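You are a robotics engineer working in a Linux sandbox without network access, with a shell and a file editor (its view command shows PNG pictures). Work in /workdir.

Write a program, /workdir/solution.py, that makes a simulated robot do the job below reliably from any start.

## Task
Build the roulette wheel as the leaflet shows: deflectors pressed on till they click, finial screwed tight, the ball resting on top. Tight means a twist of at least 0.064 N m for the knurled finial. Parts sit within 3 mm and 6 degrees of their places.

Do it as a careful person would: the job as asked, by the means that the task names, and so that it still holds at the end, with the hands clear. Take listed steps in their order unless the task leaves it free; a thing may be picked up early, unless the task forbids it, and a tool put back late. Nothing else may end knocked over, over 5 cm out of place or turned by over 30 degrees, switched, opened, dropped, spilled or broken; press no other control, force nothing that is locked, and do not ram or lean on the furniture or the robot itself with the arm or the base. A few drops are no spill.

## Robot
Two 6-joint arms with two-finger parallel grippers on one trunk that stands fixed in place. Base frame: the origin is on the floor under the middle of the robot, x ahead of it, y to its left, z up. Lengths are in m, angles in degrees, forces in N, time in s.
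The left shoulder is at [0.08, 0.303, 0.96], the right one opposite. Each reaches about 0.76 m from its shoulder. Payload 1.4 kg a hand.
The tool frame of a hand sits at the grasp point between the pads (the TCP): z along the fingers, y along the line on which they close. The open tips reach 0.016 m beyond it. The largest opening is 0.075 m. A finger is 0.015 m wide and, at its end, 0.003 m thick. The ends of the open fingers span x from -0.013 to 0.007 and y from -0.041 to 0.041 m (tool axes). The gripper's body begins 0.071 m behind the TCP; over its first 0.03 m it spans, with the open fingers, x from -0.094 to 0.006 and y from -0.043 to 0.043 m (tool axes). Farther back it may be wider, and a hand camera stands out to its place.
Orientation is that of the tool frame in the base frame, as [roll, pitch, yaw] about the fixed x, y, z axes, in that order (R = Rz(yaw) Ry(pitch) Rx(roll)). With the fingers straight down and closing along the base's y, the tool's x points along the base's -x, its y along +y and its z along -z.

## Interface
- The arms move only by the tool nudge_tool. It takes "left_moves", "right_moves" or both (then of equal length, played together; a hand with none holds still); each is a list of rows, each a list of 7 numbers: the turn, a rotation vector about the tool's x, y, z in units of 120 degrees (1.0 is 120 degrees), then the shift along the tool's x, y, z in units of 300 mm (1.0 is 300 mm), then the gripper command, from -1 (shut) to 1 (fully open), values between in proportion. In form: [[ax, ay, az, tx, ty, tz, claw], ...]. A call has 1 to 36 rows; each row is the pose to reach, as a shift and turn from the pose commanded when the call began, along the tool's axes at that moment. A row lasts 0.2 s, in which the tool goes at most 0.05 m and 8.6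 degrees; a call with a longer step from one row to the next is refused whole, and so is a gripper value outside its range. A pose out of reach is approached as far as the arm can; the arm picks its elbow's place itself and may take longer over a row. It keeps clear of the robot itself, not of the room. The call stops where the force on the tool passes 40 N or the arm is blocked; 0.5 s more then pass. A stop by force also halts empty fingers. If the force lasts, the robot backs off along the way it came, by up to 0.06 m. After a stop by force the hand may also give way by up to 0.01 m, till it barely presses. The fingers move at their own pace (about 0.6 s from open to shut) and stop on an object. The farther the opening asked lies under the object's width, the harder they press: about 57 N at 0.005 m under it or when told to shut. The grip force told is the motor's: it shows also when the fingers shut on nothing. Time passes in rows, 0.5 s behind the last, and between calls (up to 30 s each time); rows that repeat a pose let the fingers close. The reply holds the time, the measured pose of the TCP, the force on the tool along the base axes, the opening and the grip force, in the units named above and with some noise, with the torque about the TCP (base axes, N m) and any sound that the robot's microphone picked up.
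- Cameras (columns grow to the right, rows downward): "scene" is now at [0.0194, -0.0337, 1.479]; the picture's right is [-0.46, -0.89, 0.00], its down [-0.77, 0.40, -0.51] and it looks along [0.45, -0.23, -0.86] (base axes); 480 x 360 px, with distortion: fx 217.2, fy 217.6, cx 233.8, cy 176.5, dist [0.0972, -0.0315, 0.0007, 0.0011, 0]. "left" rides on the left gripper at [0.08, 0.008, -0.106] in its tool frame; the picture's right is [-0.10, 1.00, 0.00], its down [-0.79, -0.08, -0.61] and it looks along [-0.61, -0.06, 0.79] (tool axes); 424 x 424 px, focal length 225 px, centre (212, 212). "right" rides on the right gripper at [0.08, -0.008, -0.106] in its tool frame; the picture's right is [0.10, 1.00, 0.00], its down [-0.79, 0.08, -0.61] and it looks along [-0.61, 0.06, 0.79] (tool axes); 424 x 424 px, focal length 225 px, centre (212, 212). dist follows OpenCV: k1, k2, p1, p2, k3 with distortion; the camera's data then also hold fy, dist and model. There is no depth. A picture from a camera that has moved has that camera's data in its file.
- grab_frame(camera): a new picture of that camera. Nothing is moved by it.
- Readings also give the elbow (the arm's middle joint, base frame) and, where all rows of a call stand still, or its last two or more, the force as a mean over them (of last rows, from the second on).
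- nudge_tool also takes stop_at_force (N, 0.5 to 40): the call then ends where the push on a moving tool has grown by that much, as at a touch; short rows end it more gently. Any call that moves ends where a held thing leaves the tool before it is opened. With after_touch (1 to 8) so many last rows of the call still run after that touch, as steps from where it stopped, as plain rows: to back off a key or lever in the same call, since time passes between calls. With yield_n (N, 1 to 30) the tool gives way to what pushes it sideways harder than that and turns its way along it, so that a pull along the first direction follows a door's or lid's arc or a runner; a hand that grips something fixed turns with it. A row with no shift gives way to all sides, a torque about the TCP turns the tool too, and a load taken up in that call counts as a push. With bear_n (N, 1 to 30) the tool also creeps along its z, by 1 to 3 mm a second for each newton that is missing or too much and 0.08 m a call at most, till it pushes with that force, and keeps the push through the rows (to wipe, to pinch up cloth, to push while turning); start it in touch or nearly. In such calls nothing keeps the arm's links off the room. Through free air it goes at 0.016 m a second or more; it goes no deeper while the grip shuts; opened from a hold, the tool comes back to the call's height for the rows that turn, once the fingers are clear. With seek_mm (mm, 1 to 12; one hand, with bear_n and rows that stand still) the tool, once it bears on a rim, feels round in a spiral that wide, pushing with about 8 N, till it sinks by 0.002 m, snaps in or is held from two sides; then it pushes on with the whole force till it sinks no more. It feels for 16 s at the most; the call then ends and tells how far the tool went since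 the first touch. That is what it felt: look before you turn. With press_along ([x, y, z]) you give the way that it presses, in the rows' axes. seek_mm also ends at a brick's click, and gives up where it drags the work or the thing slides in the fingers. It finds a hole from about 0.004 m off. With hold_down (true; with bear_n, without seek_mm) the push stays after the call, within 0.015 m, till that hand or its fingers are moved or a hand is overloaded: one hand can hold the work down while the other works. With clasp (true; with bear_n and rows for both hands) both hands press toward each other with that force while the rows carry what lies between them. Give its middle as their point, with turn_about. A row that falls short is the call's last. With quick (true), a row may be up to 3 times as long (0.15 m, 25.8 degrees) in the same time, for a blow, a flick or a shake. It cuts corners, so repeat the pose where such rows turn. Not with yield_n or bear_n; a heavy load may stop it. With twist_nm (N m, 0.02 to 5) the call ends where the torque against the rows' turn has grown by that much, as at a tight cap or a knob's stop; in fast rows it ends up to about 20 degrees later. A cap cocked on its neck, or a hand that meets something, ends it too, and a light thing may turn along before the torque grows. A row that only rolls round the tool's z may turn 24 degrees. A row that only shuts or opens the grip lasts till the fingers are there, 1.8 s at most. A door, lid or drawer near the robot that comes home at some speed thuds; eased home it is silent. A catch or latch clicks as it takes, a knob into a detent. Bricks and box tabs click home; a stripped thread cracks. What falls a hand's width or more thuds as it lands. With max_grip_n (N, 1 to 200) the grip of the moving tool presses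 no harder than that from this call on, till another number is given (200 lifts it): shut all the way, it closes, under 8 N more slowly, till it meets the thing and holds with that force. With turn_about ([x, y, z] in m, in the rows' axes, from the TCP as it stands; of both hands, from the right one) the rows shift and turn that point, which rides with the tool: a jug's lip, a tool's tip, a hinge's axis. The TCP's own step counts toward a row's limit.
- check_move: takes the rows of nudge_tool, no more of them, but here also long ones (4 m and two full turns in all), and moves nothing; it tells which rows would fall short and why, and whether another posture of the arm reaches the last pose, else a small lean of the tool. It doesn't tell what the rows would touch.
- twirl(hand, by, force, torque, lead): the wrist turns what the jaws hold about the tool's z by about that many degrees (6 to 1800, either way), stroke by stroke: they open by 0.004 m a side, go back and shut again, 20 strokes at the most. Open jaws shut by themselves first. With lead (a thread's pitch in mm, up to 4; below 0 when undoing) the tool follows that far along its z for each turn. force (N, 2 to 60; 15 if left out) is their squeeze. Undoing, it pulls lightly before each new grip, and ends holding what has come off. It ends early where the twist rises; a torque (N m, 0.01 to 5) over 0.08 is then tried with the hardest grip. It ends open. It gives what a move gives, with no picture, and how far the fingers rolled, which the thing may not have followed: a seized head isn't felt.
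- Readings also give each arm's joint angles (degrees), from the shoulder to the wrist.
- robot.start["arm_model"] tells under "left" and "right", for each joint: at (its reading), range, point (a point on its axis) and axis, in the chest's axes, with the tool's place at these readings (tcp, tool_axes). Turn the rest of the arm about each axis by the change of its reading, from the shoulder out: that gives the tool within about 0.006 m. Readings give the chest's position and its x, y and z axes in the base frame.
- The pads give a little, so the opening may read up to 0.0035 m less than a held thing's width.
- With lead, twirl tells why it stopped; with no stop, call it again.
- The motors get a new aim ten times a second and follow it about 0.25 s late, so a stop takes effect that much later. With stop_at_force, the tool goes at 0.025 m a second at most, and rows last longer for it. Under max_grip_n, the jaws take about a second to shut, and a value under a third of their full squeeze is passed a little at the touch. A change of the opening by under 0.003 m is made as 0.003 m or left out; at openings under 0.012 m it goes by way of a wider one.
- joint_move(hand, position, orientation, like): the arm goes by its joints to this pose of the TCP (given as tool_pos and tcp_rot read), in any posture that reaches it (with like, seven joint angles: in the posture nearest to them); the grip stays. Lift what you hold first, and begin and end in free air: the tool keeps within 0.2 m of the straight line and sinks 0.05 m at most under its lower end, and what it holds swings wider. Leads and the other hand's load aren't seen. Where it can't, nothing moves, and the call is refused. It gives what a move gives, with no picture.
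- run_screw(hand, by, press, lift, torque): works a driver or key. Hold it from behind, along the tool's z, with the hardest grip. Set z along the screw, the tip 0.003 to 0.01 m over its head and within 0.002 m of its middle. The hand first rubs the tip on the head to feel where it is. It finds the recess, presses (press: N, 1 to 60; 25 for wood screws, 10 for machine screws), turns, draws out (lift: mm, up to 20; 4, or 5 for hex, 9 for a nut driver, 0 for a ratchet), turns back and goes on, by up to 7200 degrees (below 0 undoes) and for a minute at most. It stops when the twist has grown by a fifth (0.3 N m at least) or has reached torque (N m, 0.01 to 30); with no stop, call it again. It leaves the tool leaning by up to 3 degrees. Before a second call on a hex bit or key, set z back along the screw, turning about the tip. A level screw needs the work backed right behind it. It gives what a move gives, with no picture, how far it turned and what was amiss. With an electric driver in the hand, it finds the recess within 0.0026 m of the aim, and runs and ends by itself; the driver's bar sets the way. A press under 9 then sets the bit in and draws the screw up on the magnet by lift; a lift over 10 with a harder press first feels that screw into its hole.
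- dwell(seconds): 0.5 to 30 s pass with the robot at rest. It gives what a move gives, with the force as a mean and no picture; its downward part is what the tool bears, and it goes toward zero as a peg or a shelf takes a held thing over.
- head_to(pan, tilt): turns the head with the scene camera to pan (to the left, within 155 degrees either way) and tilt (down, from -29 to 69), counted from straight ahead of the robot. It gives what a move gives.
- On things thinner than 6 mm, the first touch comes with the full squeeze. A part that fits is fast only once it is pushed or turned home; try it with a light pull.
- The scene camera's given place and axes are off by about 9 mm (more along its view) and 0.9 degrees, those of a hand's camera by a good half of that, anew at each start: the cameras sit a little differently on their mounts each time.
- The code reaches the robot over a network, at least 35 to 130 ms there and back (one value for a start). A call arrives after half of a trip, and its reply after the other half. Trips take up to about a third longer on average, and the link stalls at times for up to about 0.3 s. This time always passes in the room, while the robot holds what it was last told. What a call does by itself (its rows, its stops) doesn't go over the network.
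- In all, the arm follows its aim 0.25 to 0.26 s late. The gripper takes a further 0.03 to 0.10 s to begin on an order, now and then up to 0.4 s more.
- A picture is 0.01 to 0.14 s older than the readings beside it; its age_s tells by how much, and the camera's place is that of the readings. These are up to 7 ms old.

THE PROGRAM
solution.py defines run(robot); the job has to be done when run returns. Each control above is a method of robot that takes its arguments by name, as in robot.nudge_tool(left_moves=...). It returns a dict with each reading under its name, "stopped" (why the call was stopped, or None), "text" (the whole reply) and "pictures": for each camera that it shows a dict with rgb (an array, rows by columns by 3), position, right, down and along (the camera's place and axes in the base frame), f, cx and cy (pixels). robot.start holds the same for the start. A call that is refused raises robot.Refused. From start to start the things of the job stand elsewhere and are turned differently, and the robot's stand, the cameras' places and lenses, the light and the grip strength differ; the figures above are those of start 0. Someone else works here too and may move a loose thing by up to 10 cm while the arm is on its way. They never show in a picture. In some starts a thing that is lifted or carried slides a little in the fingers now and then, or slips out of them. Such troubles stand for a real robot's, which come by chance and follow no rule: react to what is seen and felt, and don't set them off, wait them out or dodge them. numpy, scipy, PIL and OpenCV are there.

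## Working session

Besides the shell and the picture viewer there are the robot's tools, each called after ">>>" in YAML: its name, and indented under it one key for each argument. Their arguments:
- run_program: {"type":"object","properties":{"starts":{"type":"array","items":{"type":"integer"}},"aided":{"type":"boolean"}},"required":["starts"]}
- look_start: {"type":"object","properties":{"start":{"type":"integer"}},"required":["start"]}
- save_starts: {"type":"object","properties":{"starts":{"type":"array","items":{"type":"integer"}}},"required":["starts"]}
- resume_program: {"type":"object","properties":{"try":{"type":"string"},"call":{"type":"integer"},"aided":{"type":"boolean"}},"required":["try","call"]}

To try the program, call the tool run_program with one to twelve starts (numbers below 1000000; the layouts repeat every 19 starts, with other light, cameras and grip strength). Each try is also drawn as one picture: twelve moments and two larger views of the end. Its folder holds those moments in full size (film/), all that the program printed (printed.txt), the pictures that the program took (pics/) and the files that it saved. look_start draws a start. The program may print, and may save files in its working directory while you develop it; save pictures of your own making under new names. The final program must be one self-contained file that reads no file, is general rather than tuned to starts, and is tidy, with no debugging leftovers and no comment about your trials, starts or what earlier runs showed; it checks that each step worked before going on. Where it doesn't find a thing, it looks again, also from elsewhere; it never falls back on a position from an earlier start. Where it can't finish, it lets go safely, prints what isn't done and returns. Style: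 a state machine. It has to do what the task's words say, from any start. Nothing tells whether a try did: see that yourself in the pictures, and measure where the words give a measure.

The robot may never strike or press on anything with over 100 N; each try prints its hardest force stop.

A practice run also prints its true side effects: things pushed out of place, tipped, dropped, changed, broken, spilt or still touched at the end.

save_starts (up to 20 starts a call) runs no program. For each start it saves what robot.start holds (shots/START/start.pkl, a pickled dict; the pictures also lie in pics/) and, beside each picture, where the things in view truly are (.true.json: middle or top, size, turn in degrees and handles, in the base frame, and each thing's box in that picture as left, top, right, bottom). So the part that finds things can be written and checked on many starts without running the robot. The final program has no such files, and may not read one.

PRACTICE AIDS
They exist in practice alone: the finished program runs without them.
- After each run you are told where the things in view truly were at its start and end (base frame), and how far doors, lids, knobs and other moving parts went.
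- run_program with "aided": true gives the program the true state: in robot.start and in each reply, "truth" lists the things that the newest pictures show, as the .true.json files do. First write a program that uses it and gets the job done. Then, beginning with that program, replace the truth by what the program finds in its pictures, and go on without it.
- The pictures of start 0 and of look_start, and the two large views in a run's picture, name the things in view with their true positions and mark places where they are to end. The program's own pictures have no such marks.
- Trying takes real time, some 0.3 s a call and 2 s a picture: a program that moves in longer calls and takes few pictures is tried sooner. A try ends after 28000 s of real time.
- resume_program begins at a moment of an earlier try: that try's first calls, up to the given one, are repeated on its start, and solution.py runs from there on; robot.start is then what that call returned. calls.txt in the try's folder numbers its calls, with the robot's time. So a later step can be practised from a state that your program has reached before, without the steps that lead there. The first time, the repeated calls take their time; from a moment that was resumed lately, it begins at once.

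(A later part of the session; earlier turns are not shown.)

```bash
cd /workdir && cat src/e_arm.py
```

```text
# --------------------------------------------------------------------------- calibration and arms

class Trouble(Exception):
    """A step did not work out as planned."""


class Calibration:
    """A Kalman filter over the errors of both arms' readings and the places of the things seen.

    An arm's errors: six joint offsets, shift and tilt of its base, the give of three joints under
    weight, a step in the tool's frame, and what is left over in each joint at the present posture.
    """
    LEFT_OVER = np.full(6, 0.12 * DEG)
    SIGMAS = np.hstack([np.array([0.8, 0.6, 0.6, 2.5, 1.5, 4]) * DEG, [5 * MM] * 3, [0.3 * DEG, 0.5 * DEG],
                        [0.001, 0.002, 0.003], spread(0.8 * MM, 0.25 * DEG), LEFT_OVER])
    SIZE = len(SIGMAS)

    def __init__(self):
        self.errors = np.zeros((2, self.SIZE))
        self.errors[:, 10:14] = -0.7 * DEG, 0.0008, 0, 0.0055
        self.things, self.postures = [], np.zeros((2, 6))
        self.covariance = variances(self.SIGMAS, self.SIGMAS)

    def span(self, item):
        if isinstance(item, Thing):
            return 2 * self.SIZE + 6 * self.things.index(item) + np.arange(6)
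        return item.index * self.SIZE + np.arange(self.SIZE)

    def put(self, thing, T, covariance):
        """Starts afresh with a thing at about this pose."""
        if thing not in self.things:
            self.things.append(thing)
            self.covariance = np.pad(self.covariance, (0, 6))
        span = self.span(thing)
        thing.carrier, thing.place = None, T
        self.covariance[span], self.covariance[:, span] = 0, 0
        self.covariance[np.ix_(span, span)] = covariance

    def loosen(self, thing):
        """Allows that a thing was nudged, or does not rest quite flat."""
        span = self.span(thing)
        self.covariance[span, span] += np.array([4 * MM, 4 * MM, 0.8 * MM, 0.7 * DEG, 0.7 * DEG, 2 * DEG]) ** 2

    def hand(self, arm, q, errors=None):
        """The true pose of the tool at these angles of the joints."""
        e = self.errors[arm.index] if errors is None else errors
        bent = q + e[..., :6] + e[..., 20:]
        bent[..., 1:4] += e[..., 11:14] * arm.chain.weight_torques(q)[..., 1:4]
        base = pose(arm.chain.base + e[..., 6:9], rot(e[..., 9:11] @ np.eye(2, 3))) @ pose(-arm.chain.base)
        return base @ arm.chain.forward(bent) @ pose(e[..., 14:17], rot(e[..., 17:20]))

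    def visit(self, arm, q):
        """Turns to another posture: what was left over at the last one fades as the joints move on."""
        keep, rest = math.exp(-norm(q - self.postures[arm.index]) / (40 * DEG)), self.span(arm)[-6:]
        self.postures[arm.index] = q
        self.errors[arm.index, -6:] *= keep
        self.covariance[rest] *= keep
        self.covariance[:, rest] *= keep
        self.covariance[rest, rest] += (1 - keep ** 2) * self.LEFT_OVER ** 2

    def slopes(self, view, thing):
        """How a thing seems to step in a view with each of the unknowns."""
        hands = self.hand(view.arm, view.links, self.errors[view.arm.index] + 1e-5 * np.eye(self.SIZE))
        slopes = np.zeros((6, len(self.covariance)))
        slopes[:, self.span(view.arm)] = gap(view.hand @ inv(hands) @ thing.pose, thing.pose).T / 1e-5
        slopes[:, self.span(thing)] = np.eye(6)
        return slopes

    def doubt(self, view, thing):
        """How far from its pose a thing may seem to be in a view."""
        view.recall()
        slopes = self.slopes(view, thing)
        return slopes @ self.covariance @ slopes.T + misreading(view.eye, thing)

    def surprise(self, view, thing, found):
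        step = gap(found.pose, thing.pose)
        return step @ np.linalg.solve(self.doubt(view, thing), step)

    def learn(self, view, thing, found):
        """Takes in a fit that began from the thing's pose and its doubt."""
        doubt = self.doubt(view, thing)
        gain = self.covariance @ self.slopes(view, thing).T @ np.linalg.inv(doubt)
        change = gain @ gap(found.pose, thing.pose)
        self.covariance -= gain @ (doubt - found.covariance) @ gain.T
        self.errors += change[:2 * self.SIZE].reshape(2, -1)
        for other, step in zip(self.things, change[2 * self.SIZE:].reshape(-1, 6)):
            if other.place is not None and not other.carrier:
                other.place = moved(other.place, step)
        view.recall()

    def save(self):
        return self.errors.copy(), self.covariance.copy(), self.postures.copy(), [t.place for t in self.things]

    def restore(self, saved):
        self.errors, self.covariance, self.postures, places = saved
        for thing, place in zip(self.things, places):
            thing.place = place


class HandView(View):
    """A picture of a hand's camera, which keeps the posture that it was taken in."""

    def __init__(self, arm, picture):
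        super().__init__(picture['rgb'], None, picture['f'], (picture['cx'] - 0.5, picture['cy'] - 0.5))
        self.arm, self.links, self.opening = arm, arm.links, arm.opening
        self.recall()

    def recall(self):
        """Brings the camera's pose up to date with the calibration."""
        self.arm.calibration.visit(self.arm, self.links)
        self.hand = self.arm.calibration.hand(self.arm, self.links)
        self.camera = self.hand @ self.arm.mount

    def without_hand(self):
        self.recall()
        for corners in sides(FINGER.corners, self.opening) + [PALM.corners]:
            self.cover(apply(self.hand, corners))
        self.cover_shape(PLATE, np.eye(4))
        return self

    def share_in_sight(self, thing):
        """How much of a thing's outline lies in the open part of the picture, if it is near enough."""
        self.recall()
        edges = self.outline(thing.shape, thing.pose, every=5, whole=True)
        points = apply(thing.pose, edges[:, :3])
        return np.mean(self.shows(self.project(points)) & (norm(points - self.eye) < 0.5)) if len(points) else 0.0

    def spot(self, kind, place):
        """The best fit of a kind of part near a place, with its pose in the hand's frame."""
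        found = spot_part(self, kind, place)
        found.pose = inv(self.hand) @ found.pose
        return found


class Arm:
    """One arm: its readings, its command, its camera, and its moves in true poses."""
    ROW_SHIFT, ROW_TURN, MOST_ROWS = 0.04, 7.5 * DEG, 36
    PLAY = np.array([0.14, 0, 0, 0, 0.09, 0.04]) * DEG
    STIFFNESS = np.array([80, 80, 80, 10, 10, 10])
    DEAD = PLAY + np.array([0.14, 0.32, 0.18, 0.14, 0.16, 0.18]) * DEG

    def __init__(self, robot, side, calibration):
        self.robot, self.side, self.calibration = robot, side, calibration
        self.index, self.sign = (0, 1) if side == 'left' else (1, -1)
        self.chain = Chain(np.add(robot.start['chest position'], [0.06, 0.3 * self.sign, 0]))
        self.q, self.play, self.sounds = None, np.zeros(6), ''
        self.take(robot.start)
        self.command, self.sag, self.taken_up = self.read, np.zeros(6), np.zeros(6)
        self.claw = 1.0
        self.held = None
        self.mount = self.first_mount = inv(self.read) @ camera_of(robot.start['pictures'][side])

    def take(self, reply):
        self.reply = reply
        turn = Rotation.from_euler('xyz', reply[self.side + '_tcp_rot'], degrees=True)
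        self.read = pose(reply[self.side + '_tool_pos'], turn.as_matrix())
        self.opening = reply[self.side + '_gripper_width']
        self.force = np.array(reply[self.side + '_force'])
        self.sounds += str(reply.get('heard') or '')
        before, self.q = self.q, self.chain.inverse(self.read)
        if before is not None:
            self.play = np.clip(self.play - (self.q - before), -self.PLAY, self.PLAY)
        self.calibration.visit(self, self.links)

    @property
    def links(self):
        """The joints' angles, which trail the motors' by their play."""
        return self.q + self.play

    @property
    def pose(self):
        return self.calibration.hand(self, self.links)

    def distance(self, places):
        return norm((places - self.chain.base)[..., :2])

    def joints_for(self, T):
        """The joints' angles at which the tool has this true pose."""
        read = T @ inv(self.pose) @ self.read
        for _ in range(3):
            q = self.chain.inverse(read)
            read = T @ inv(self.calibration.hand(self, q)) @ self.chain.forward(q)
        return self.chain.inverse(read)

    def reaches(self, T):
        """The joints' slack at true poses."""
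        return self.chain.slack(self.joints_for(T))

    def send(self, commands, touching=False, **options):
        """Runs through commanded poses, a row each.  In free air, notes how the joints sag."""
        for first in range(0, len(commands), self.MOST_ROWS):
            batch = self.chain.bent(np.array(commands[first:first + self.MOST_ROWS]))
            relative = inv(self.command) @ batch
            rows = np.column_stack([rotvec(axes(relative)) / (120 * DEG), pos(relative) / 0.3,
                                    np.full(len(batch), self.claw)])
            self.take(self.robot.nudge_tool(**{self.side + '_moves': rows.tolist()}, **options))
            for turn in np.diff(self.chain.inverse(np.array([self.command, *batch])), axis=0):
                self.taken_up = np.clip(self.taken_up + turn, -self.DEAD, self.DEAD)
            self.command = batch[-1]
            if self.reply['stopped']:
                self.command = self.read
                return False
            if 'out of reach' in self.reply['text']:
                self.command = self.chain.forward(self.links + self.taken_up + self.sag)
                return False
        if not touching:
            self.sag += 0.7 * (self.chain.inverse(self.command) - self.links - self.taken_up - self.sag)
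        return True

    def eased(self, path, pace=1.0):
        """The poses of path(0..1) in rows that begin and end gently, and are short for a stretched arm."""
        poses = path(np.linspace(0, 1, 21))
        fine, strain = gap(poses[1:], poses[:-1]), self.chain.strain(self.chain.inverse(poses)).max()
        pace = min(pace, 1 / (1 + 0.6 * strain))
        rows = 20 * max(norm(fine[:, :3]).max() / self.ROW_SHIFT, norm(fine[:, 3:]).max() / self.ROW_TURN) / pace
        speeds = np.ones(max(1, math.ceil(rows)))
        if len(speeds) > 1:
            speeds = np.hstack([0.4, speeds, 0.5, 0.15])
        return path(np.cumsum(speeds) / speeds.sum())

    def swing(self, goal, pace=1.0):
        """Goes to a posture, straight in the joints' space."""
        for _ in range(5):
            q = self.chain.inverse(self.command)
            if self.send(self.eased(lambda u: self.chain.forward(q + np.outer(u, goal + self.sag - q)), pace)):
                return
            if not self.reply['stopped'] and abs(self.q - goal).max() < 10 * DEG:
                return
            if not self.chain.strain(self.q) or 'left the tool' in str(self.reply['stopped']):
                break
            pace = min(pace, 0.4)
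        raise Trouble(f'the {self.side} arm was stopped: {self.reply["stopped"] or "out of reach"}')

    def glide(self, command, pace=1.0, **options):
        """Moves the commanded pose in a straight line."""
        step = gap(command, self.command)
        return self.send(self.eased(lambda u: moved(self.command, np.outer(u, step)), pace), **options)

    def command_for(self, T, push=(0, 0, 0)):
        """The command that takes the tool to a true pose, there to push with the fingertips by a force."""
        goal = self.joints_for(T)
        take_up = np.clip(self.taken_up + 3 * (goal - self.links), -self.DEAD, self.DEAD)
        give = np.hstack([push, np.cross(TIP * T[:3, 2], push)]) @ self.chain.jacobian(goal) / self.STIFFNESS
        return self.chain.forward(goal + self.sag + take_up + give)

    def line(self, T, push=(0, 0, 0), **options):
        return self.glide(self.command_for(T, push), 0.3, **options)

    def miss(self, T):
        """How far the fingertips are from a pose; height counts less, a degree as a millimetre."""
        tips = pose([0, 0, TIP])
        step = gap(T @ tips, self.pose @ tips)
        return max(norm(step[:2]), abs(step[2]) / 1.5, norm(step[3:] * [1, 1, 0.5]) * 0.7 * MM / DEG)

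    def settle(self, T, within=0.7 * MM):
        """Moves and corrects till the soft joints have truly brought the tool to a pose."""
        sag, stalls = self.sag.copy(), 0
        for _ in range(7):
            if self.miss(T) < within:
                return
            before = self.pose
            self.line(T)
            stalls = stalls + 1 if self.miss(T) > max(3 * MM, 2.5 * self.miss(before)) else 0
            if stalls > 1:
                self.sag = sag
                trace('blocked', self.miss(T) / MM, self.force)
                raise Trouble(f'something is in the way of the {self.side} hand')

    def rise(self, height, **options):
        self.line(raised(self.pose, height), **options)

    def dab(self, T):
        """Comes down through a pose by the shoulder alone, which is surer than by three sticking joints."""
        shoulder = np.eye(6)[1]
        turn = shoulder / self.distance(pos(T))
        self.settle(self.calibration.hand(self, self.joints_for(T) - 3 * MM * turn), 0.5 * MM)
        goal = self.chain.inverse(self.command) + 11 * MM * turn + shoulder * (self.DEAD - self.taken_up)
        self.glide(self.chain.forward(goal), 0.2, touching=True)

    def set_opening(self, opening, **options):
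        self.claw = float(np.clip(2 * opening / FULL_OPENING - 1, -1, 1))
        self.send([self.command] * 2, touching=True, **options)

    def picture(self):
        return HandView(self, self.robot.grab_frame(camera=self.side)['pictures'][self.side])

    def view(self):
        return self.picture().without_hand()

    def clearance(self, T, things, floor=0.0):
        """How near the hand, with what it holds, comes to the things at true poses."""
        points = hand_points(self.opening)
        if self.held:
            points = np.vstack([points, apply(self.held.place, self.held.shape.points)])
        points = apply(T, points)
        return np.minimum(clearance(points, things), points[..., 2].min(-1) - TABLE - floor)
```

```bash
cd /workdir && cat src/f_bench.py
```

```text
# ------------------------------------------------------------------------- the bench and its motions

class Bench:
    """What is known of the table, and the moves and looks that do not touch anything."""
    PARKED = np.array([55, -20, 100, 80, 0, 0]) * DEG
    HINT = 0.65    # From this share of a kind's least score, a fit is worth another look.

    def __init__(self, robot):
        self.robot = robot
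        self.calibration = Calibration()
        self.arms = [Arm(robot, side, self.calibration) for side in ('right', 'left')]
        self.bowl, self.leaflet, self.stand = Thing(BOWL), Thing(LEAFLET, name='leaflet'), Thing(STAND, name='stand')
        self.parts = [Part(kind) for kind in KINDS.values() for _ in range(4 if kind.name == 'deflector' else 1)]
        self.leads, self.suspects, self.mistaken, self.bad_spots = [], [], {}, []
        self.ground, self.border = [], None
        self.working = None
        self.calibrated = set()
        self.bowl_found, self.bowl_places = False, []    # where it stood before it was drawn aside
        self.random = np.random.default_rng(0)

    def things(self, *without):
        """All that stands on the table."""
        return [thing for thing in [self.bowl, self.leaflet, self.stand] + self.parts
                if thing.place is not None and thing not in without and thing.carrier not in self.arms]

    def loose(self, *without):
        return [part for part in self.parts if part in self.things(*without) and not part.carrier]

    # ---- moving through the air

    def parking(self, arm):
        return self.PARKED * [arm.sign, 1, 1, 1, 1, 1]

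    def use(self, arm):
        """One arm works at a time; the other waits out of the way."""
        if self.working not in (None, arm):
            self.travel(self.working, self.calibration.hand(self.working, self.parking(self.working)))
        self.working = arm

    def detours(self, arm, T):
        """Postures above a pose and nearer to the shoulder, with what each costs."""
        up, back = grid([0, 0.03, 0.07, 0.12, 0.18], [0, 0.03, 0.08, 0.16]).T
        inward = -level(heading(pos(T) - arm.chain.base))
        q = arm.joints_for(pose(pos(T) + np.outer(up, UP) + np.outer(back, inward), axes(T)))
        usable = arm.chain.slack(q) > min(2 * DEG, arm.chain.slack(q[0]) - 1e-6)
        strain = np.maximum(arm.chain.strain(q) - arm.chain.strain(q[0]), 0)
        return q[usable], (up + 1.3 * back + 0.2 * strain)[usable]

    def travel(self, arm, goal, margin=0.022, pace=1.0):
        """Takes the hand to a true pose, over and round whatever is in the way."""
        self.use(arm)
        things = self.things()

        def room(q):
            return arm.clearance(self.calibration.hand(arm, q), things, floor=0.025)

        def is_free(a, b, least):
            count = 3 + int(abs(b - a).max() / (2.5 * DEG))
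            return np.all(room(np.linspace(a, b, count)) > least)

        (exits, exit_costs), (entries, entry_costs) = self.detours(arm, arm.pose), self.detours(arm, goal)
        first, last = exits[0], entries[0]
        if arm.chain.slack(last) < 0:
            raise Trouble('a pose is out of reach')
        near_start, near_goal = (min(margin, room(q) - 2 * MM) for q in (first, last))
        short = norm(pos(goal) - pos(arm.pose)) < 0.08
        if is_free(first, last, min(near_start, near_goal) if short else margin):
            return arm.swing(last, pace=pace)
        exit_room, entry_room = room(exits), room(entries)
        for k in np.argsort(np.add.outer(exit_costs, entry_costs), axis=None):
            i, j = divmod(k, len(entries))
            if (min(exit_room[i], entry_room[j]) > margin and is_free(first, exits[i], near_start)
                    and is_free(entries[j], last, near_goal) and is_free(exits[i], entries[j], margin)):
                for q in [exits[i]] * bool(i) + [entries[j]] * bool(j):
                    arm.swing(q, pace)
                return arm.swing(last, pace)
        raise Trouble('no free way for the hand')

    # ---- looking

    def viewpoints(self, arm, target, distance, yaw=None, pitch=0.0, aim=18 * DEG):
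        """Hand poses from which the camera sees the target below the fingers, the best first."""
        radial = heading(target - arm.chain.base)
        turn, tip, farther = grid(steps(120, 10) * DEG, np.arange(0, 61, 6) * DEG, [1, 1.2, 1.5, 2]).T
        R = hand_axes(radial + turn, tip)
        ray = np.array([-math.sin(aim), 0, math.cos(aim)])
        T = pose(target - np.einsum('nij,nj->ni', R, pos(arm.mount) + np.outer(distance * farther, ray)), R)
        q = arm.joints_for(T)
        order = np.argsort(abs(wrap(radial + turn - (radial if yaw is None else yaw))) + 2 * abs(tip - pitch)
                           + 3 * farther + arm.chain.strain(q))
        screens = [Thing(BARE_BOWL, self.bowl.pose), Thing(PLATE, np.eye(4)), self.leaflet]
        for k in order[(arm.chain.slack(q[order]) > 6 * DEG) & (q[order, 2] > 38 * DEG)]:
            eye = pos(T[k] @ arm.mount)
            if (not any(screen.hides(target[None], eye)[0] for screen in screens)
                    and arm.clearance(T[k], self.things(), floor=0.025) > 0.022):
                yield T[k]

    def look_at(self, arm, target, distance, **wishes):
        for T in self.viewpoints(arm, target, distance, **wishes):
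            self.travel(arm, T)
            return arm.view()
        raise Trouble('no place to look from')

    def arm_for(self, place):
        """The arm that is best put to look at a place, ready to do so."""
        arm = min(self.arms, key=lambda arm: arm.distance(place) - 0.1 * (arm is self.working)
                  - 0.1 * (arm in self.calibrated) + 0.3 * (arm.distance(place) > 0.68))
        self.calibrate(arm)
        return arm

    def accept(self, view, thing, found, least):
        """Takes a fit into the calibration, if it is good and no great surprise."""
        surprise = self.calibration.surprise(view, thing, found)
        trace('see', thing.name, found.score, found.count, surprise, gap(found.pose, thing.pose) / spread(MM, DEG))
        if found.score < least or found.count < 15 or surprise > 30:
            return False
        self.calibration.learn(view, thing, found)
        return True

    def see_bowl(self, view):
        doubt, prior = self.calibration.doubt(view, self.bowl), self.bowl.pose
        others = [part for part in self.parts if part.carrier]
        start = search(view, BARE_BOWL, prior, doubt, others).pose
        play = min(3 / math.sqrt(np.linalg.inv(doubt)[5, 5]), math.pi / 4)
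        if play > 2.5 * DEG:
            turns = steps(play, 0.25 * DEG)
            pegs = view.outline(PEGS_ALONE, start, whole=True)
            scores = view.score(pegs, start @ upright((0, 0, 0), turns), 1) - 0.1 * (turns / play) ** 2
            start = start @ upright((0, 0, 0), turns[scores.argmax()])
        return self.accept(view, self.bowl, fit([(view, BOWL)], start, prior, doubt, (2, 1.5), others), 0.6)

    def see(self, view, thing, slack=0.0):
        """Tells whether a view shows a thing at about its place, and learns from that."""
        if self.bowl in (thing, thing.carrier):
            return self.see_bowl(view)

        def best_fit():
            return search(view, thing.shape, thing.pose, self.calibration.doubt(view, thing), self.things(thing))

        if thing not in self.parts:
            return self.accept(view, thing, best_fit(), 0.7)
        found = judged(view, thing.kind, best_fit())
        if found.score > thing.kind.least and found.count >= 15 and self.calibration.surprise(view, thing, found) > 12:
            trace('nudged', thing.name)
            self.calibration.loosen(thing)
            found = judged(view, thing.kind, best_fit())
        seen = self.accept(view, thing, found, thing.kind.least - slack)
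        if seen and thing.name == 'wheel':
            thing.place = thing.place @ upright((0, 0, 0), wheel_turn(view, thing.pose))
        return seen

    def check_bowl(self, view):
        """The bowl must show at its place, unless the wheel in the hand hides most of it."""
        held = [view.arm.held] if view.arm.held else []
        if not self.see_bowl(view) and len(view.outline(BOWL, self.bowl.pose, held)) > 80:
            self.bowl_found = False
            raise Trouble('the bowl is not where it was')

    def close_view(self, arm, part, turn=0.0):
        return self.look_at(arm, part.centre, 0.17 + part.kind.radius, yaw=heading(part.centre - arm.chain.base) + turn)

    def see_held(self, view):
        """Finds how the part lies between the fingers."""
        part, turn = view.arm.held, np.kron(np.eye(2), axes(view.hand))
        prior = view.hand @ part.gripped
        play = turn @ variances(np.array([1.5, 0.4, 1.0]) * MM, np.array([0.4, 0.5, 1.5]) * DEG) @ turn.T
        found = search(view, part.shape, prior, play + misreading(view.eye, part))
        doubt = play + misreading(view.eye, part, 5)
        part.place = inv(view.hand) @ moved(prior, play @ np.linalg.solve(doubt, gap(found.pose, prior)))
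        if part.name == 'wheel':
            turn = upright((0, 0, 0), wheel_turn(view, view.hand @ part.place))
            part.place, part.gripped = part.place @ turn, part.gripped @ turn
        trace('held', found.score, found.count, gap(part.place, part.gripped) / spread(MM, DEG))
        return found.score

    # ---- finding the bowl

    def park(self):
        """Takes both arms up and aside, before anything is known of the table."""
        for arm in self.arms:
            arm.glide(raised(arm.read, max(1.04 - arm.read[2, 3], 0.001)))
            arm.swing(self.parking(arm))

    def head_look(self, pan, tilt):
        self.robot.head_to(pan=float(pan), tilt=float(tilt))
        return head_view(self.robot.grab_frame(camera='scene')['pictures']['scene'])

    def spot_bowl(self):
        """The bowl and the leaflet, as the head's camera sees them."""
        self.use(None)
        first = self.robot.start['head pan, tilt'][0]
        for turn in (0, -30, 30, -60, 60):
            view = self.head_look(first + turn, 50)
            place, score = spot_bowl(view)
            if score > 0.42:
                if self.calibrated:
                    return place, self.leaflet.pose
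                leaflet, contrast = spot_leaflet(view, place)
                if contrast > 0.25:
                    return place, leaflet
        raise Trouble('the bowl and the leaflet were not found')

    def find_bowl(self):
        """Finds the bowl from afar, then exactly.  At first, its side that faces the leaflet is the back."""
        place, leaflet = self.spot_bowl()
        if not self.calibrated:
            self.calibration.put(self.leaflet, leaflet, standing(0.015, 3 * DEG))
        front = self.bowl if self.calibrated else self.leaflet
        self.calibration.put(self.bowl, upright([*place[:2], TABLE], heading(front.pose[:, 0])),
                             standing(0.015, 12 * DEG))
        if self.calibrated:
            arm = min(self.calibrated, key=lambda arm: arm.distance(place))
            if not self.see_bowl(self.look_at(arm, place + 0.05 * UP, 0.27, pitch=10 * DEG)):
                raise Trouble('the bowl is not where it seemed to be')
        else:
            self.arm_for(place)
            self.leaflet.place = moved(leaflet, [*(pos(self.bowl.pose) - place)[:2], 0, 0, 0, 0])
        self.bowl_found = True

    def calibrate(self, arm):
        """Finds the camera's place on the hand and the arm's errors, from looks into the bowl."""
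        if arm in self.calibrated:
            return
        self.use(arm)
        centre = pos(self.bowl.pose) + 0.05 * UP
        radial, views = heading(centre - arm.chain.base), []
        for turn, pitch, distance in ((0, 10, 0.27), (-50, 10, 0.24), (50, 10, 0.24), (0, 30, 0.23)):
            goal = next(self.viewpoints(arm, centre, distance, radial + turn * DEG, pitch * DEG), None)
            if goal is not None:
                self.travel(arm, goal)
                views.append(arm.picture())
        saved, (arm.mount, score) = self.calibration.save(), fit_mount(arm.first_mount, views)
        if score < 0.4 or not all(self.see_bowl(view.without_hand()) for view in views):
            self.calibration.restore(saved)
            self.bowl_found = False
            raise Trouble(f'the {arm.side} camera did not see the bowl where it was')
        self.calibrated.add(arm)

    # ---- finding the parts

    def masked(self, view, *without):
        """The view with all known things left out, after learning from them."""
        for thing in self.things(*without):
            if not thing.carrier and view.share_in_sight(thing) > 0.3:
                self.see(view, thing)
        for thing in self.things(*without):
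            self.mask(view, thing)
        return view

    def mask(self, view, thing):
        view.cover_shape(thing.shape, thing.pose, 3 if isinstance(thing, Part) else 5)
        if thing.name == 'ball':
            view.cover_shape(STAND, raised(thing.pose, -0.01))

    def scan(self, centre, radius, within):
        """Masked views that between them show the table round a place, from within some distance."""
        cells = grid(centre[0] + steps(radius, 0.02), centre[1] + steps(radius, 0.02), [TABLE + 5 * MM])
        cells = cells[(norm(cells - centre) < radius) & (cells[:, 0] > 0.18) & (self.leaflet.local(cells)[:, 1] < -0.03)
                      & (np.minimum(*[arm.distance(cells) for arm in self.arms]) < 0.77)
                      & (clearance(cells[:, None], self.things()) > 0.015)]
        views, unaimed = [], norm(cells - centre) < 0.47
        while len(views) < 8 / within and unaimed.any():
            gain = (norm(cells[unaimed, None] - cells) < 0.1) @ (1.3 - norm(cells - centre) / radius)
            if views and gain.max() < 4:
                break
            target = cells[unaimed][gain.argmax()]
            unaimed &= norm(cells - target) > 0.06
            arm = self.arm_for(target)
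            yaw = heading(target - arm.chain.base) + self.random.uniform(-40, 40) * DEG * (self.border is not None)
            goals = self.viewpoints(arm, target, min(0.26, 0.7 * within), yaw)
            goal = next((T for T in goals if T[2, 3] > TABLE + 0.07), None)
            if goal is not None:
                self.travel(arm, goal)
                view = self.masked(arm.view())
                shown = view.shows(view.project(cells[:, None] + 0.01 * level(QUARTERS))).all(1)
                unseen = ~(view.takes_in(cells, within) & shown)
                cells, unaimed, views = cells[unseen], unaimed[unseen], views + [view]
                trace('scan', arm.side, target, len(cells))
        return views

    def look_for(self, kind, views):
        """Looks for the lost parts of a kind in the views, and in the close ones that are added on the way."""
        lost = [part for part in self.parts if part.kind is kind and part.place is None]
        tried, searched = list(self.mistaken.get(kind, [])), 0
        while lost and searched < len(views) < 50:
            sightings = [(view, view.spot(kind, place)) for view in views[searched:]
                         for place in likely_places(view.without_hand(), kind, 8 if kind.paint is jagged else 3)]
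            searched = len(views)
            for view, found in sorted(sightings, key=lambda sighting: -sighting[1].score):
                view.recall()
                T = view.hand @ found.pose
                if (lost and found.score > self.HINT * kind.least and all(norm(pos(T) - at) > 0.012 for at in tried)
                        and view.shows(view.project(apply(T, kind.shape.centre[None])))[0]):
                    tried.append(pos(T))
                    if self.confirm(lost[-1], T, view, views):
                        lost.pop()

    def look_for_parts(self, centre, radius, within):
        """Looks for the parts whose places are unknown, round a place."""
        views = self.scan(centre, radius, within)
        for kind in KINDS.values():
            self.look_for(kind, views)
        self.ground += [apply(thing.pose, thing.shape.points)[:, :2] for thing in self.things()]
        self.border = ConvexHull(np.vstack(self.ground)).equations

    def sighted(self, view, part, T):
        """Starts afresh with a part that a view seems to show at this pose."""
        self.put(part, T, 0.03)
        found = fit([(view, part.shape)], T, part.pose, self.calibration.doubt(view, part), (1.5, 1.5))
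        self.accept(view, part, found, 0)

    def confirm(self, part, T, first, views):
        """Takes a part to be where the first view seems to show it, if two more or a close one agree."""
        self.put(part, T, 0.03)
        saved = self.calibration.save()
        self.sighted(first, part, T)
        others = [view for view in views if view is not first and view.share_in_sight(part) > 0.6]
        votes = [self.see(view, part) for view in sorted(others, key=lambda view: norm(view.eye - part.centre))[:3]]
        trace('try', part.name, part.centre, tilt_of(part.pose) / DEG, votes)
        confirmed = votes.count(True) > 1 and not part.askew
        try:
            for turn in () if confirmed else (0, 50 * DEG):
                view = self.masked(self.close_view(first.arm, part, turn), part)
                found = view.spot(part.kind, part.centre * [1, 1, 0] + TABLE * UP)
                trace('close', found.score)
                if found.score > part.kind.least:
                    self.sighted(view, part, view.hand @ found.pose)
                confirmed = found.score > part.kind.least or self.see(view, part)
                if confirmed:
                    views.append(view)
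                if confirmed or found.score < self.HINT * part.kind.least:
                    break
        except Trouble as trouble:
            print(f'No close look at a possible {part.name}: {trouble}')
        if not confirmed:
            self.calibration.restore(saved)
            part.place = None
            return False
        trace('found', part.name, part.centre, tilt_of(part.pose) / DEG)
        for view in views:
            view.recall()
            self.mask(view, part)
        return True

    def put(self, part, T, shift):
        """Notes that a part lies on the table at about this pose; flat, unless it plainly leans."""
        part.inspected, part.tried = False, []
        turn = 12 * DEG if 1 < part.kind.copies < 36 else 0.1 * DEG
        if tilt_of(T) > 4 * DEG:
            return self.calibration.put(part, T, variances([shift, shift, 3 * MM, 4 * DEG, 4 * DEG, 4 * DEG]))
        floors = TABLE + part.kind.floors
        self.calibration.put(part, upright([*pos(T)[:2], floors[abs(floors - T[2, 3]).argmin()]], heading(T[:, 0])),
                             standing(shift, turn, np.ptp(floors) / 2))
```

```bash
cd /workdir && cat -n src/h_handling.py
```

```text
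     1	
     2	
     3	# ------------------------------------------------------------------------------------- handling
     4	
     5	@dataclass
     6	class Carry:
     7	    """Which arm takes which part by which grasp, and the pose in which the part is to end."""
     8	    cost: float
     9	    part: Part = None
    10	    arm: Arm = None
    11	    grasp: tuple = None        # An index into the part's grasps; for the bowl, the hand's pose in its frame.
    12	    goal: np.ndarray = None
    13	    seat: np.ndarray = None    # With a seat, the goal is in the bowl's frame; without, on the table.
    14	    towed: Part = None         # What the part is to draw nearer on its way.
    15	    fast: bool = False         # A deflector has clicked, or a finial has taken the twist.
    16	
    17	
    18	class Handler(Bench):
    19	    """Plans how to carry parts, picks them up and sets them down.
    20	
    21	    Costs of grasps are tables like a kind's grasps: a row for each turn in which the part is
    22	    shaped alike.  A part that is taken by one grasp can be left by any other in the same column.
    23	    """
    24	    GAP, RAIL, FAR, RELAY_COST, MOST_SHIFT = 6 * MM, 0.045, 0.72, 0.7, 0.038
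    25	
    26	    def outside(self, points):
    27	        """How far points lie outside the part of the table that the things stood on."""
    28	        return (points[..., :2] @ self.border[:, :2].T + self.border[:, 2]).max(-1)
    29	
    30	    def room(self, hands, opening, things):
    31	        """The hand's clearance at these poses; away from the things, the table may have a rail."""
    32	        points = apply(hands, hand_points(opening))
    33	        body = points[:, 2 * len(FINGER.points):]
    34	        height = body[..., 2] - TABLE
    35	        low = height < self.RAIL
    36	        height[low] = np.minimum(height[low], 0.03 - self.outside(body[low]))
    37	        return np.min([clearance(points, things, 0.012), height.min(-1) - 5 * MM,
    38	                       10 * (points[..., 2].min(-1) - TABLE)], 0)
    39	
    40	    def grasp_costs(self, arm, part, T, lift=0.05, gap=GAP, columns=True, without=()):
    41	        """What each grasp costs for the part at a pose and up to `lift` above; infinite if it fails."""
    42	        hands, opening = T @ part.kind.grasps, part.kind.width + 2 * gap
    43	        pitch, slope = np.arctan2(-hands[..., 2, 0], -hands[..., 2, 2]), abs(hands[..., 2, 1])
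    44	        usable = columns & (abs(pitch - 12 * DEG) < 52 * DEG) & (slope < 0.5)
    45	        usable[usable] = arm.chain.slack(arm.chain.inverse(hands[usable])) > -13 * DEG
    46	        costs = np.full(usable.shape, np.inf)
    47	        if usable.any():
    48	            hands, pitch, slope = hands[usable], pitch[usable], slope[usable]
    49	            q = arm.joints_for(np.array([hands, raised(hands, lift)]))
    50	            slack = arm.chain.slack(q).min(0)
    51	            room = np.where(slack > DEG, 1.0, 0.0)
    52	            for height in (0, 0.02):
    53	                free = room > 0
    54	                room[free] = np.minimum(room[free], self.room(raised(hands[free], height), opening,
    55	                                                              self.things(part, *without)))
    56	            posture = (0.1 * abs(q[0, :, 5]) + np.maximum(25 * DEG - slack, 0) + 5 * np.maximum(3 - slack / DEG, 0)
    57	                       + 0.3 * arm.chain.strain(q).max(0))
    58	            tips = apply(hands, np.array([[0, opening / 2, TIP], [0, -opening / 2, TIP]]))
    59	            risk = 100 * np.maximum(6 * MM - room, 0) + 30 * np.maximum(self.outside(tips).max(-1), 0)
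    60	            costs[usable] = np.where(room > 0, abs(pitch) + np.maximum(-pitch, 0) + slope + posture + risk, np.inf)
    61	        return costs + abs(part.kind.yaw) * (part.name == 'deflector') + 20 * part.kind.pinch
    62	
    63	    def lying_on(self, part):
    64	        """The loose parts that cover some of this one."""
    65	        points = apply(part.pose, part.shape.points)
    66	        return [other for other in self.loose(part)
    67	                if other.askew and other.centre[2] > part.centre[2] and other.hides(points, part.centre + UP).any()]
    68	
    69	    def take_costs(self, arm, part, without=()):
    70	        costs = np.full(part.kind.grasps.shape[:2], np.inf)
    71	        if part.carrier is arm:
    72	            costs[part.grasp] = 0
    73	        elif part.carrier not in self.arms and set(self.lying_on(part)) <= set(without):
    74	            costs = self.grasp_costs(arm, part, part.pose, without=without)
    75	            hands = part.pose @ part.kind.grasps
    76	            for line in part.tried:
    77	                costs += 2 * (hands[..., :3, 1] @ line) ** 6
    78	            if not part.carrier:
    79	                usable = np.isfinite(costs)
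    80	                costs[usable] += self.bowl.hides(pos(hands[usable] @ arm.mount), part.centre - 3 * MM * UP)
    81	        return costs
    82	
    83	    def seat_costs(self, arm, part, seat):
    84	        kind = part.kind
    85	        costs = 2 * self.grasp_costs(arm, part, self.bowl.pose @ raised(seat, kind.drop),
    86	                                     SPINDLE_TOP + 0.025 - kind.seat - kind.drop, 4 * MM)
    87	        costs += 6 * np.maximum(kind.pitch - 30 * DEG, 0)
    88	        if part.name == 'deflector':
    89	            behind_spindle = abs(wrap(heading(pos(seat @ kind.grasps @ arm.mount)) - heading(pos(seat)))) > 155 * DEG
    90	            costs += 2 * (behind_spindle & (kind.pitch > 20 * DEG))
    91	        if part.name == 'finial':
    92	            stroke = np.isfinite(costs).sum(0)
    93	            costs += np.where(stroke > 6, 25 / np.maximum(stroke, 1), np.inf)
    94	        return costs
    95	
    96	    def turn_costs(self, part, seat):
    97	        """What it costs to take a part in one of its turns and to leave it in another.
    98	
    99	        The wheel may go on wrongly turned; it is then turned right on the spindle, stroke by stroke.
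   100	        """
   101	        turn = part.kind.angles - part.kind.angles[:, None]
   102	        miss = abs(wrap(turn, part.kind.period))
   103	        costs = np.where(miss > DEG, 1 + 0.1 * miss, 0)
   104	        if part.carrier is not self.bowl:
   105	            return costs
   106	        now = heading((inv(seat) @ part.place)[:, 0])
   107	        in_one_stroke = abs(wrap(turn - now)) < (100 * DEG if part.name == 'wheel' else DEG)
   108	        return np.where(in_one_stroke & (miss < max(abs(now) - 20 * DEG, DEG)), costs + miss, np.inf)
   109	
   110	    def plan_fitting(self, part, seat, takes, gives):
   111	        """The best way to carry a part straight to its seat."""
   112	        carries = []
   113	        for arm in self.arms:
   114	            totals = takes[arm][:, None] + gives[arm] + self.turn_costs(part, seat)[..., None]
   115	            i, j, column = np.unravel_index(totals.argmin(), totals.shape)
   116	            carries.append(Carry(totals.min(), part, arm, (i, column), seat @ part.kind.turns[j - i], seat))
   117	        return min(carries, key=lambda carry: carry.cost)
   118	
   119	    def free_spots(self, part, away):
   120	        """Poses on the table with room round them, so far away from the part; last, where a held one came from."""
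   121	        if part.name == 'ball' and part.carrier and self.stand.place is not None:
   122	            return raised(self.stand.pose, part.kind.floors[0])[None]
   123	        centre = pos(self.bowl.pose)
   124	        spots = self.random.permutation(grid(centre[0] + steps(0.6, 0.015), centre[1] + steps(0.6, 0.015), [TABLE]))
   125	        spots = spots[(self.outside(spots) < 0.01 - part.kind.radius) & (norm(spots - part.centre) > away)]
   126	        missed = [place for other in self.parts if other.place is None for place in self.mistaken.get(other.kind, [])]
   127	        for bad in self.bad_spots + missed:
   128	            spots = spots[norm(spots - bad) > 0.05 + part.kind.radius]
   129	        taken = KDTree(np.vstack([apply(thing.pose, thing.shape.points)[:, :2] for thing in self.things(part)]))
   130	        spots = spots[(taken.query(spots[:, :2])[0] > part.kind.radius + 0.018)
   131	                      & (clearance(spots[:, None] + 0.02 * UP, [self.leaflet], 0.08) > 0.07)]
   132	        spots = upright(spots[:250], self.random.uniform(0, 2 * math.pi, len(spots[:250])))
   133	        return np.vstack([spots, [part.came_from]]) if part.carrier and part.came_from is not None else spots
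   134	
   135	    def plan_relay(self, part, takes, gives=None, rest=np.eye(4)):
   136	        """The best way to set a part down elsewhere, flat or as `rest` tells, and to go on from there."""
   137	        def onward(T):
   138	            if gives is None:
   139	                return norm(pos(T) - pos(part.pose))
   140	            costs = [(self.grasp_costs(arm, part, T, columns=worthwhile(gives[arm])).min(0) + gives[arm].min(0)).min()
   141	                     for arm in self.arms]
   142	            return min(*costs, 20 + 10 * norm(pos(T) - pos(self.bowl.pose)))
   143	
   144	        def worthwhile(costs):
   145	            return costs.min(0) < costs.min() + (5 if tilt_of(part.pose) > 60 * DEG else 0.8)
   146	
   147	        best, tried = Carry(np.inf), 0
   148	        away = max(0.04 + part.kind.radius * (gives is None), (2 * part.kind.radius + 0.01) * part.askew)
   149	        for T in self.free_spots(part, away) @ rest:
   150	            for arm in self.arms:
   151	                puts = self.grasp_costs(arm, part, T, columns=worthwhile(takes[arm]))
   152	                totals = takes[arm].min(0) + puts.min(0) + self.RELAY_COST + 0.5 * (arm not in self.calibrated)
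   153	                column = totals.argmin()
   154	                if totals[column] < best.cost:
   155	                    i, j = takes[arm][:, column].argmin(), puts[:, column].argmin()
   156	                    carry = Carry(totals[column] + onward(T), part, arm, (i, column), T @ part.kind.turns[j - i])
   157	                    best, tried = min(best, carry, key=lambda carry: carry.cost), tried + 1
   158	            if tried > (25 if best.cost < 20 else 60):
   159	                break
   160	        return best
   161	
   162	    def plan(self, parts, seats):
   163	        """The best next carry that brings one of the parts to one of the seats, or nearer to it."""
   164	        takes = {part: {arm: self.take_costs(arm, part) for arm in self.arms} for part in parts}
   165	        gives = [{arm: self.seat_costs(arm, parts[0], seat) for arm in self.arms} for seat in seats]
   166	        direct = [self.plan_fitting(part, seat, takes[part], give) for part in parts for seat, give in zip(seats, gives)
   167	                  if not part.askew or part.carrier is self.bowl]
   168	        best = min([Carry(np.inf)] + direct, key=lambda carry: carry.cost)
   169	
   170	        def least(costs):
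   171	            return min(table.min() for table in costs.values())
   172	
   173	        part, give = min(parts, key=lambda part: least(takes[part])), min(gives, key=least, default=None)
   174	        if not np.isfinite(least(takes[part])) or part.carrier is self.bowl or (part.name == 'ball' and best.part):
   175	            return best
   176	        if give is None or best.cost > least(takes[part]) + least(give) + 2 * self.RELAY_COST:
   177	            best = min(best, self.plan_relay(part, takes[part], give), key=lambda carry: carry.cost)
   178	        return best if best.part else self.plan_turn(part, takes[part])
   179	
   180	    def plan_turn(self, part, takes):
   181	        """Lays a part that is on its side so that it can be stood up from there."""
   182	        kind = part.kind
   183	        if not kind.sideways.any() or (tilt_of(part.pose) < 60 * DEG and not part.carrier):
   184	            return Carry(np.inf)
   185	        standing_up = np.where(kind.sideways | (kind.pitch > 55 * DEG), np.inf, np.zeros(kind.grasps.shape[:2]))
   186	        lying = pose([-kind.height / 2, 0, kind.radius], rot([0, math.pi / 2, 0]))
   187	        return self.plan_relay(part, takes, dict.fromkeys(self.arms, standing_up), lying)
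   188	
   189	    def plan_tow(self, wheel):
   190	        """A carry that has the cone draw a far wheel nearer and go back, or else takes it to the arm for that."""
   191	        arm = min(self.arms, key=lambda arm: arm.distance(wheel.centre))
   192	        cone = next((part for part in self.loose() if part.name == 'cone' and not part.askew), None)
   193	        if cone is None or arm.distance(wheel.centre) < self.FAR:
   194	            return Carry(np.inf)
   195	        takes = {other: self.take_costs(other, cone) for other in self.arms}
   196	        steep = np.where(abs(cone.kind.pitch) < 32 * DEG, 0 * cone.kind.angles[:, None], np.inf)
   197	        costs = takes[arm] + steep
   198	        if np.isfinite(costs).any():
   199	            return Carry(costs.min(), cone, arm, np.unravel_index(costs.argmin(), costs.shape), cone.pose, towed=wheel)
   200	        return self.plan_relay(cone, takes, {other: steep + 20 * (other is not arm) for other in self.arms})
   201	
   202	    def hooks(self, arm, wheel):
   203	        """Ways to hook the rim of the held cone behind the wheel's hub: the cost, the hand's pose and the pull.
   204	
   205	        With one finger above the other, the pull cannot tip the cone between them.
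   206	        """
   207	        cone, hub, others = arm.held, pos(wheel.pose), self.things(wheel)
   208	        tilts = pose(R=rot(np.outer(np.arange(60, 96, 7) * DEG, [0, -1, 0]))) @ pose([cone.kind.radius, 0, 0])
   209	        for way, length in grid(heading(hub - arm.chain.base) + steps(40, 10) * DEG, [0.025, 0.04, 0.055, 0.07]):
   210	            shifts = pose(np.outer(np.linspace(0, -length, 5), level(way)))
   211	            if clearance(apply(shifts[2:] @ wheel.pose, wheel.shape.points), others).min() < 8 * MM:
   212	                continue
   213	            cones = upright(hub + 0.024 * (UP + level(way)), way) @ tilts[:, None] @ cone.kind.turns
   214	            hands = cones.reshape(-1, 4, 4) @ inv(cone.place)
   215	            hands = hands[arm.reaches(np.array([hands, raised(hands, 0.04), shifts[-1] @ hands])).min(0) > 8 * DEG]
   216	            onward = min(self.grasp_costs(arm, wheel, shifts[-1] @ wheel.pose).min(), 20 - length)
   217	            costs = onward + 0.3 * arm.chain.strain(arm.joints_for(hands)) - 5 * abs(hands[:, 2, 1])
   218	            for cost, hand in zip(costs, hands):
   219	                if self.room(shifts @ hand, arm.opening, self.things()).min() > 0.01:
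   220	                    yield cost, hand, pos(shifts[-1]) - 8 * MM * level(way)
   221	
   222	    def take_cost(self, parts, without=()):
   223	        return min(self.take_costs(arm, part, without).min() for arm in self.arms for part in parts)
   224	
   225	    def in_the_way(self, parts):
   226	        """A loose part without which one of these could be gripped."""
   227	        for part in parts if np.isinf(self.take_cost(parts)) else ():
   228	            loose = sorted(self.loose(part), key=lambda other: norm(other.centre - part.centre) - other.kind.radius)
   229	            for without in [[other] for other in loose[:4]] + [loose[:2], loose[:4]]:
   230	                if np.isfinite(self.take_cost([part], without)):
   231	                    yield without[0]
   232	
   233	    def rim_grips(self, pull, effort):
   234	        """For each arm, the best way to hold the bowl by the part of its rim that goes ahead."""
   235	        turn, side, pitch = grid(steps(40, 10), [-90, 90], [-15, 0, 15, 30]).T * DEG
   236	        R = hand_axes(heading(pull) + turn + side, pitch)
   237	        tips = pos(self.bowl.pose) + RIM_RADIUS * level(heading(pull) + turn) + RIM_BASE * UP
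   238	        hands = pose(tips - TIP * R[..., 2], R)
   239	        free = self.room(hands, RIM_WIDTH + 2 * self.GAP, self.things()) > MM
   240	        for arm in self.arms:
   241	            q = arm.joints_for(np.array([hands, raised(hands, 0.04), pose(pull) @ hands]))
   242	            costs = effort + 4 * abs(turn) + abs(pitch) + arm.chain.strain(q).max(0)
   243	            costs[~free | (arm.chain.slack(q).min(0) < 8 * DEG)] = np.inf
   244	            yield Carry(costs.min(), self.bowl, arm, inv(self.bowl.pose) @ hands[costs.argmin()],
   245	                        pose(pull) @ self.bowl.pose)
   246	
   247	    def plan_shift(self, parts, seats):
   248	        """A way to draw the bowl a little aside, if it bars all grasps of the parts or a seat is out of reach."""
   249	        def effort():
   250	            return self.take_cost(parts) + max(min(self.seat_costs(arm, parts[0], seat).min() for arm in self.arms)
   251	                                               for seat in seats)
   252	
   253	        now, carries = self.bowl.pose, [Carry(np.inf)]
   254	        others = [thing for thing in self.things(self.bowl) if not thing.carrier]
   255	        pulls = self.MOST_SHIFT * level(np.arange(0, 360, 20) * DEG) + [*self.bowl_places, pos(now)][0] - pos(now)
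   256	        for pull in pulls * [1, 1, 0] if np.isinf(effort()) else ():
   257	            self.bowl.place = pose(pull) @ now
   258	            cost = effort() if clearance(apply(self.bowl.pose, BARE_BOWL.points), others) > 0.01 else np.inf
   259	            self.bowl.place = now
   260	            if np.isfinite(cost):
   261	                carries += self.rim_grips(pull, cost)
   262	        return min(carries, key=lambda carry: carry.cost)
   263	
   264	    # ---- doing
   265	
   266	    def inspect(self, part):
   267	        """Looks closely at a part and at what stands round it; tells whether it is there."""
   268	        arm = self.arm_for(part.centre)
   269	        for turn in (0, 50, -50):
   270	            view = self.close_view(arm, part, turn * DEG)
   271	            if view.share_in_sight(self.bowl) > 0.4:
   272	                self.check_bowl(view)
   273	            if self.see(view, part, 0.05) and (part.name != 'wheel' or green_pocket(view, part.pose) is not None):
   274	                self.suspects += [other for other in self.loose(part) if view.share_in_sight(other) > 0.8
   275	                                  and not self.see(view, other) and not other.inspected
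   276	                                  and norm(other.centre - part.centre) < 0.08 + other.kind.radius]
   277	                return True
   278	        return False
   279	
   280	    def steer(self, view, part):
   281	        """Learns where a part is from the hand: from the part, or from the bowl if that hides it."""
   282	        edges = [len(view.outline(part.shape, part.pose, screens)) for screens in ([self.bowl], [])]
   283	        return self.see(view, part, 0.1) or edges[0] < 0.8 * edges[1] and self.see_bowl(view)
   284	
   285	    def pick(self, carry):
   286	        """Grips the part and lifts it, unless it is on its spindle already."""
   287	        arm, part, kind = carry.arm, carry.part, carry.part.kind
   288	        grasp, above = kind.grasps[carry.grasp], kind.height - kind.lows[0] + 8 * MM
   289	        part.inspected = False
   290	        part.tried.append((part.pose @ grasp)[:3, 1])
   291	        self.calibrate(arm)
   292	        self.travel(arm, raised(part.pose @ grasp, above + 0.03))
   293	        arm.set_opening(kind.width + 2 * self.GAP + 3 * MM)
   294	        for height in (above, 4 * MM, 0):
   295	            if not self.steer(arm.view(), part) and height > 4 * MM:
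   296	                self.suspects.append(part)
   297	                raise Trouble(f'the {part.name} does not show under the hand')
   298	            arm.settle(raised(part.pose @ grasp, height), within=0.8 * MM + height / 5)
   299	            trace('settled', gap(arm.pose, raised(part.pose @ grasp, height)) / spread(MM, DEG))
   300	        self.steer(arm.view(), part)
   301	        arm.set_opening(0, max_grip_n=kind.grip)
   302	        step = gap(inv(arm.pose) @ part.pose, inv(grasp))
   303	        trace('gripped', arm.opening / MM, arm.reply[arm.side + '_gripper_force'], step / spread(MM, DEG))
   304	        if abs(arm.opening + MM - kind.width) > 4 * MM:
   305	            arm.set_opening(max(arm.opening, kind.width) + 2 * self.GAP)
   306	            self.suspects.append(part)
   307	            raise Trouble(f'the fingers did not close on the {part.name}')
   308	        if part.askew:
   309	            self.leads.append(pos(part.pose))
   310	        if part.name == 'ball' and part.pose[2, 3] > TABLE + kind.floors.mean():
   311	            self.calibration.put(self.stand, upright([*pos(part.pose)[:2], TABLE]), standing(2 * MM, DEG))
   312	        threaded = part.carrier is self.bowl
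   313	        part.came_from = None if threaded or part.askew else part.pose
   314	        part.carrier, part.grasp, arm.held = arm, carry.grasp, part
   315	        part.place = part.gripped = moved(inv(grasp), step * [1, 0, 1, 0, 1, 0])
   316	        if not threaded:
   317	            arm.rise(0.04)
   318	            self.check_grip(arm)
   319	
   320	    def check_grip(self, arm):
   321	        if arm.held and arm.opening < arm.held.kind.width - 6 * MM:
   322	            part, arm.held = arm.held, None
   323	            self.lose(part)
   324	            raise Trouble(f'the {part.name} slipped out of the fingers')
   325	
   326	    def lose(self, part):
   327	        self.leads.append(pos(part.pose) * [1, 1, 0] + TABLE * UP)
   328	        part.carrier = part.place = None
   329	
   330	    def release(self, arm, gap):
   331	        part, arm.held = arm.held, None
   332	        arm.set_opening(arm.opening + 2 * gap)
   333	        part.hand_over(self.bowl)
   334	
   335	    def tow(self, arm, wheel):
   336	        """Draws the wheel nearer with the cone in the hand."""
   337	        self.see_held(arm.view())
   338	        _, hook, pull = min(self.hooks(arm, wheel), key=lambda way: way[0], default=(0, None, None))
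   339	        if hook is None:
   340	            raise Trouble('no room to draw the wheel nearer')
   341	        hook = pose(-pos(wheel.pose)) @ hook
   342	        trace('hook', _, arm.joints_for(pose(pos(wheel.pose)) @ hook) / DEG, pull / MM)
   343	        self.travel(arm, pose(pos(wheel.pose) + 0.04 * UP) @ hook)
   344	        for height in (0.02, 0):
   345	            self.check_grip(arm)
   346	            self.see(arm.view(), wheel, 0.1)
   347	            arm.settle(pose(pos(wheel.pose) + height * UP) @ hook, 2 * MM)
   348	        arm.line(pose(pull) @ arm.pose, touching=True)
   349	        self.put(wheel, pose(pull - 8 * MM * unit(pull)) @ wheel.pose, 0.01)
   350	        arm.rise(0.04)
   351	
   352	    def shift(self, carry):
   353	        """Draws the bowl along the table by its rim.  The soft arm trails, so it pulls on till it is there."""
   354	        arm, tips = carry.arm, pose([0, 0, TIP])
   355	        self.calibrate(arm)
   356	        self.travel(arm, raised(self.bowl.pose @ carry.grasp, 0.04))
   357	        arm.set_opening(RIM_WIDTH + 2 * self.GAP)
   358	        for height in (0.015, 0):
   359	            self.check_bowl(arm.view())
   360	            arm.settle(raised(self.bowl.pose @ carry.grasp, height), 1.5 * MM)
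   361	        arm.set_opening(0, max_grip_n=200)
   362	        start, pull = pos(arm.pose @ tips), pos(carry.goal) - pos(self.bowl.pose)
   363	        self.bowl_places.append(pos(self.bowl.pose))
   364	        for _ in range(8 if abs(arm.opening - RIM_WIDTH) < 6 * MM else 0):
   365	            rest = (start + pull - pos(arm.pose @ tips)) * [1, 1, 0]
   366	            trace('shift', rest / MM, arm.opening / MM, arm.force, (pos(arm.pose @ tips) - start)[2] / MM)
   367	            if norm(rest) < 5 * MM or not arm.glide(pose(0.8 * rest) @ arm.command, 0.2, touching=True):
   368	                break
   369	        arm.rise(0, touching=True)
   370	        self.bowl.place, self.bowl_found = pose((pos(arm.pose @ tips) - start) * [1, 1, 0]) @ self.bowl.pose, False
   371	        arm.set_opening(RIM_WIDTH + 2 * self.GAP)
   372	        arm.rise(0.04)
   373	
   374	    def set_down(self, carry):
   375	        arm, part = carry.arm, carry.part
   376	        self.see_held(arm.view())
   377	        T = carry.goal @ inv(part.place)
   378	        self.travel(arm, raised(T, 0.04))
   379	        self.check_grip(arm)
   380	        self.bad_spots.append(pos(carry.goal))
   381	        arm.settle(raised(T, 0.012), within=2 * MM)
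   382	        for depth in (3 * MM, 8 * MM, 13 * MM):
   383	            arm.line(raised(T, -depth), touching=True)
   384	            trace('down', gap(arm.pose, T) / spread(MM, DEG), arm.force)
   385	            if arm.pose[2, 3] > T[2, 3] - depth + 3 * MM:
   386	                break
   387	        put_back = part.came_from is not None and norm(pos(carry.goal) - pos(part.came_from)) < 0.01
   388	        if arm.pose[2, 3] > T[2, 3] + (0.02 if put_back else 7 * MM):
   389	            raise Trouble(f'the {part.name} did not get down to the table')
   390	        self.bad_spots.pop()
   391	        arm.rise(0, touching=True)
   392	        self.release(arm, self.GAP)
   393	        self.put(part, pose([*pos(part.pose)[:2], carry.goal[2, 3]], axes(carry.goal)), 3 * MM)
   394	        arm.rise(part.kind.height + 0.02)
```

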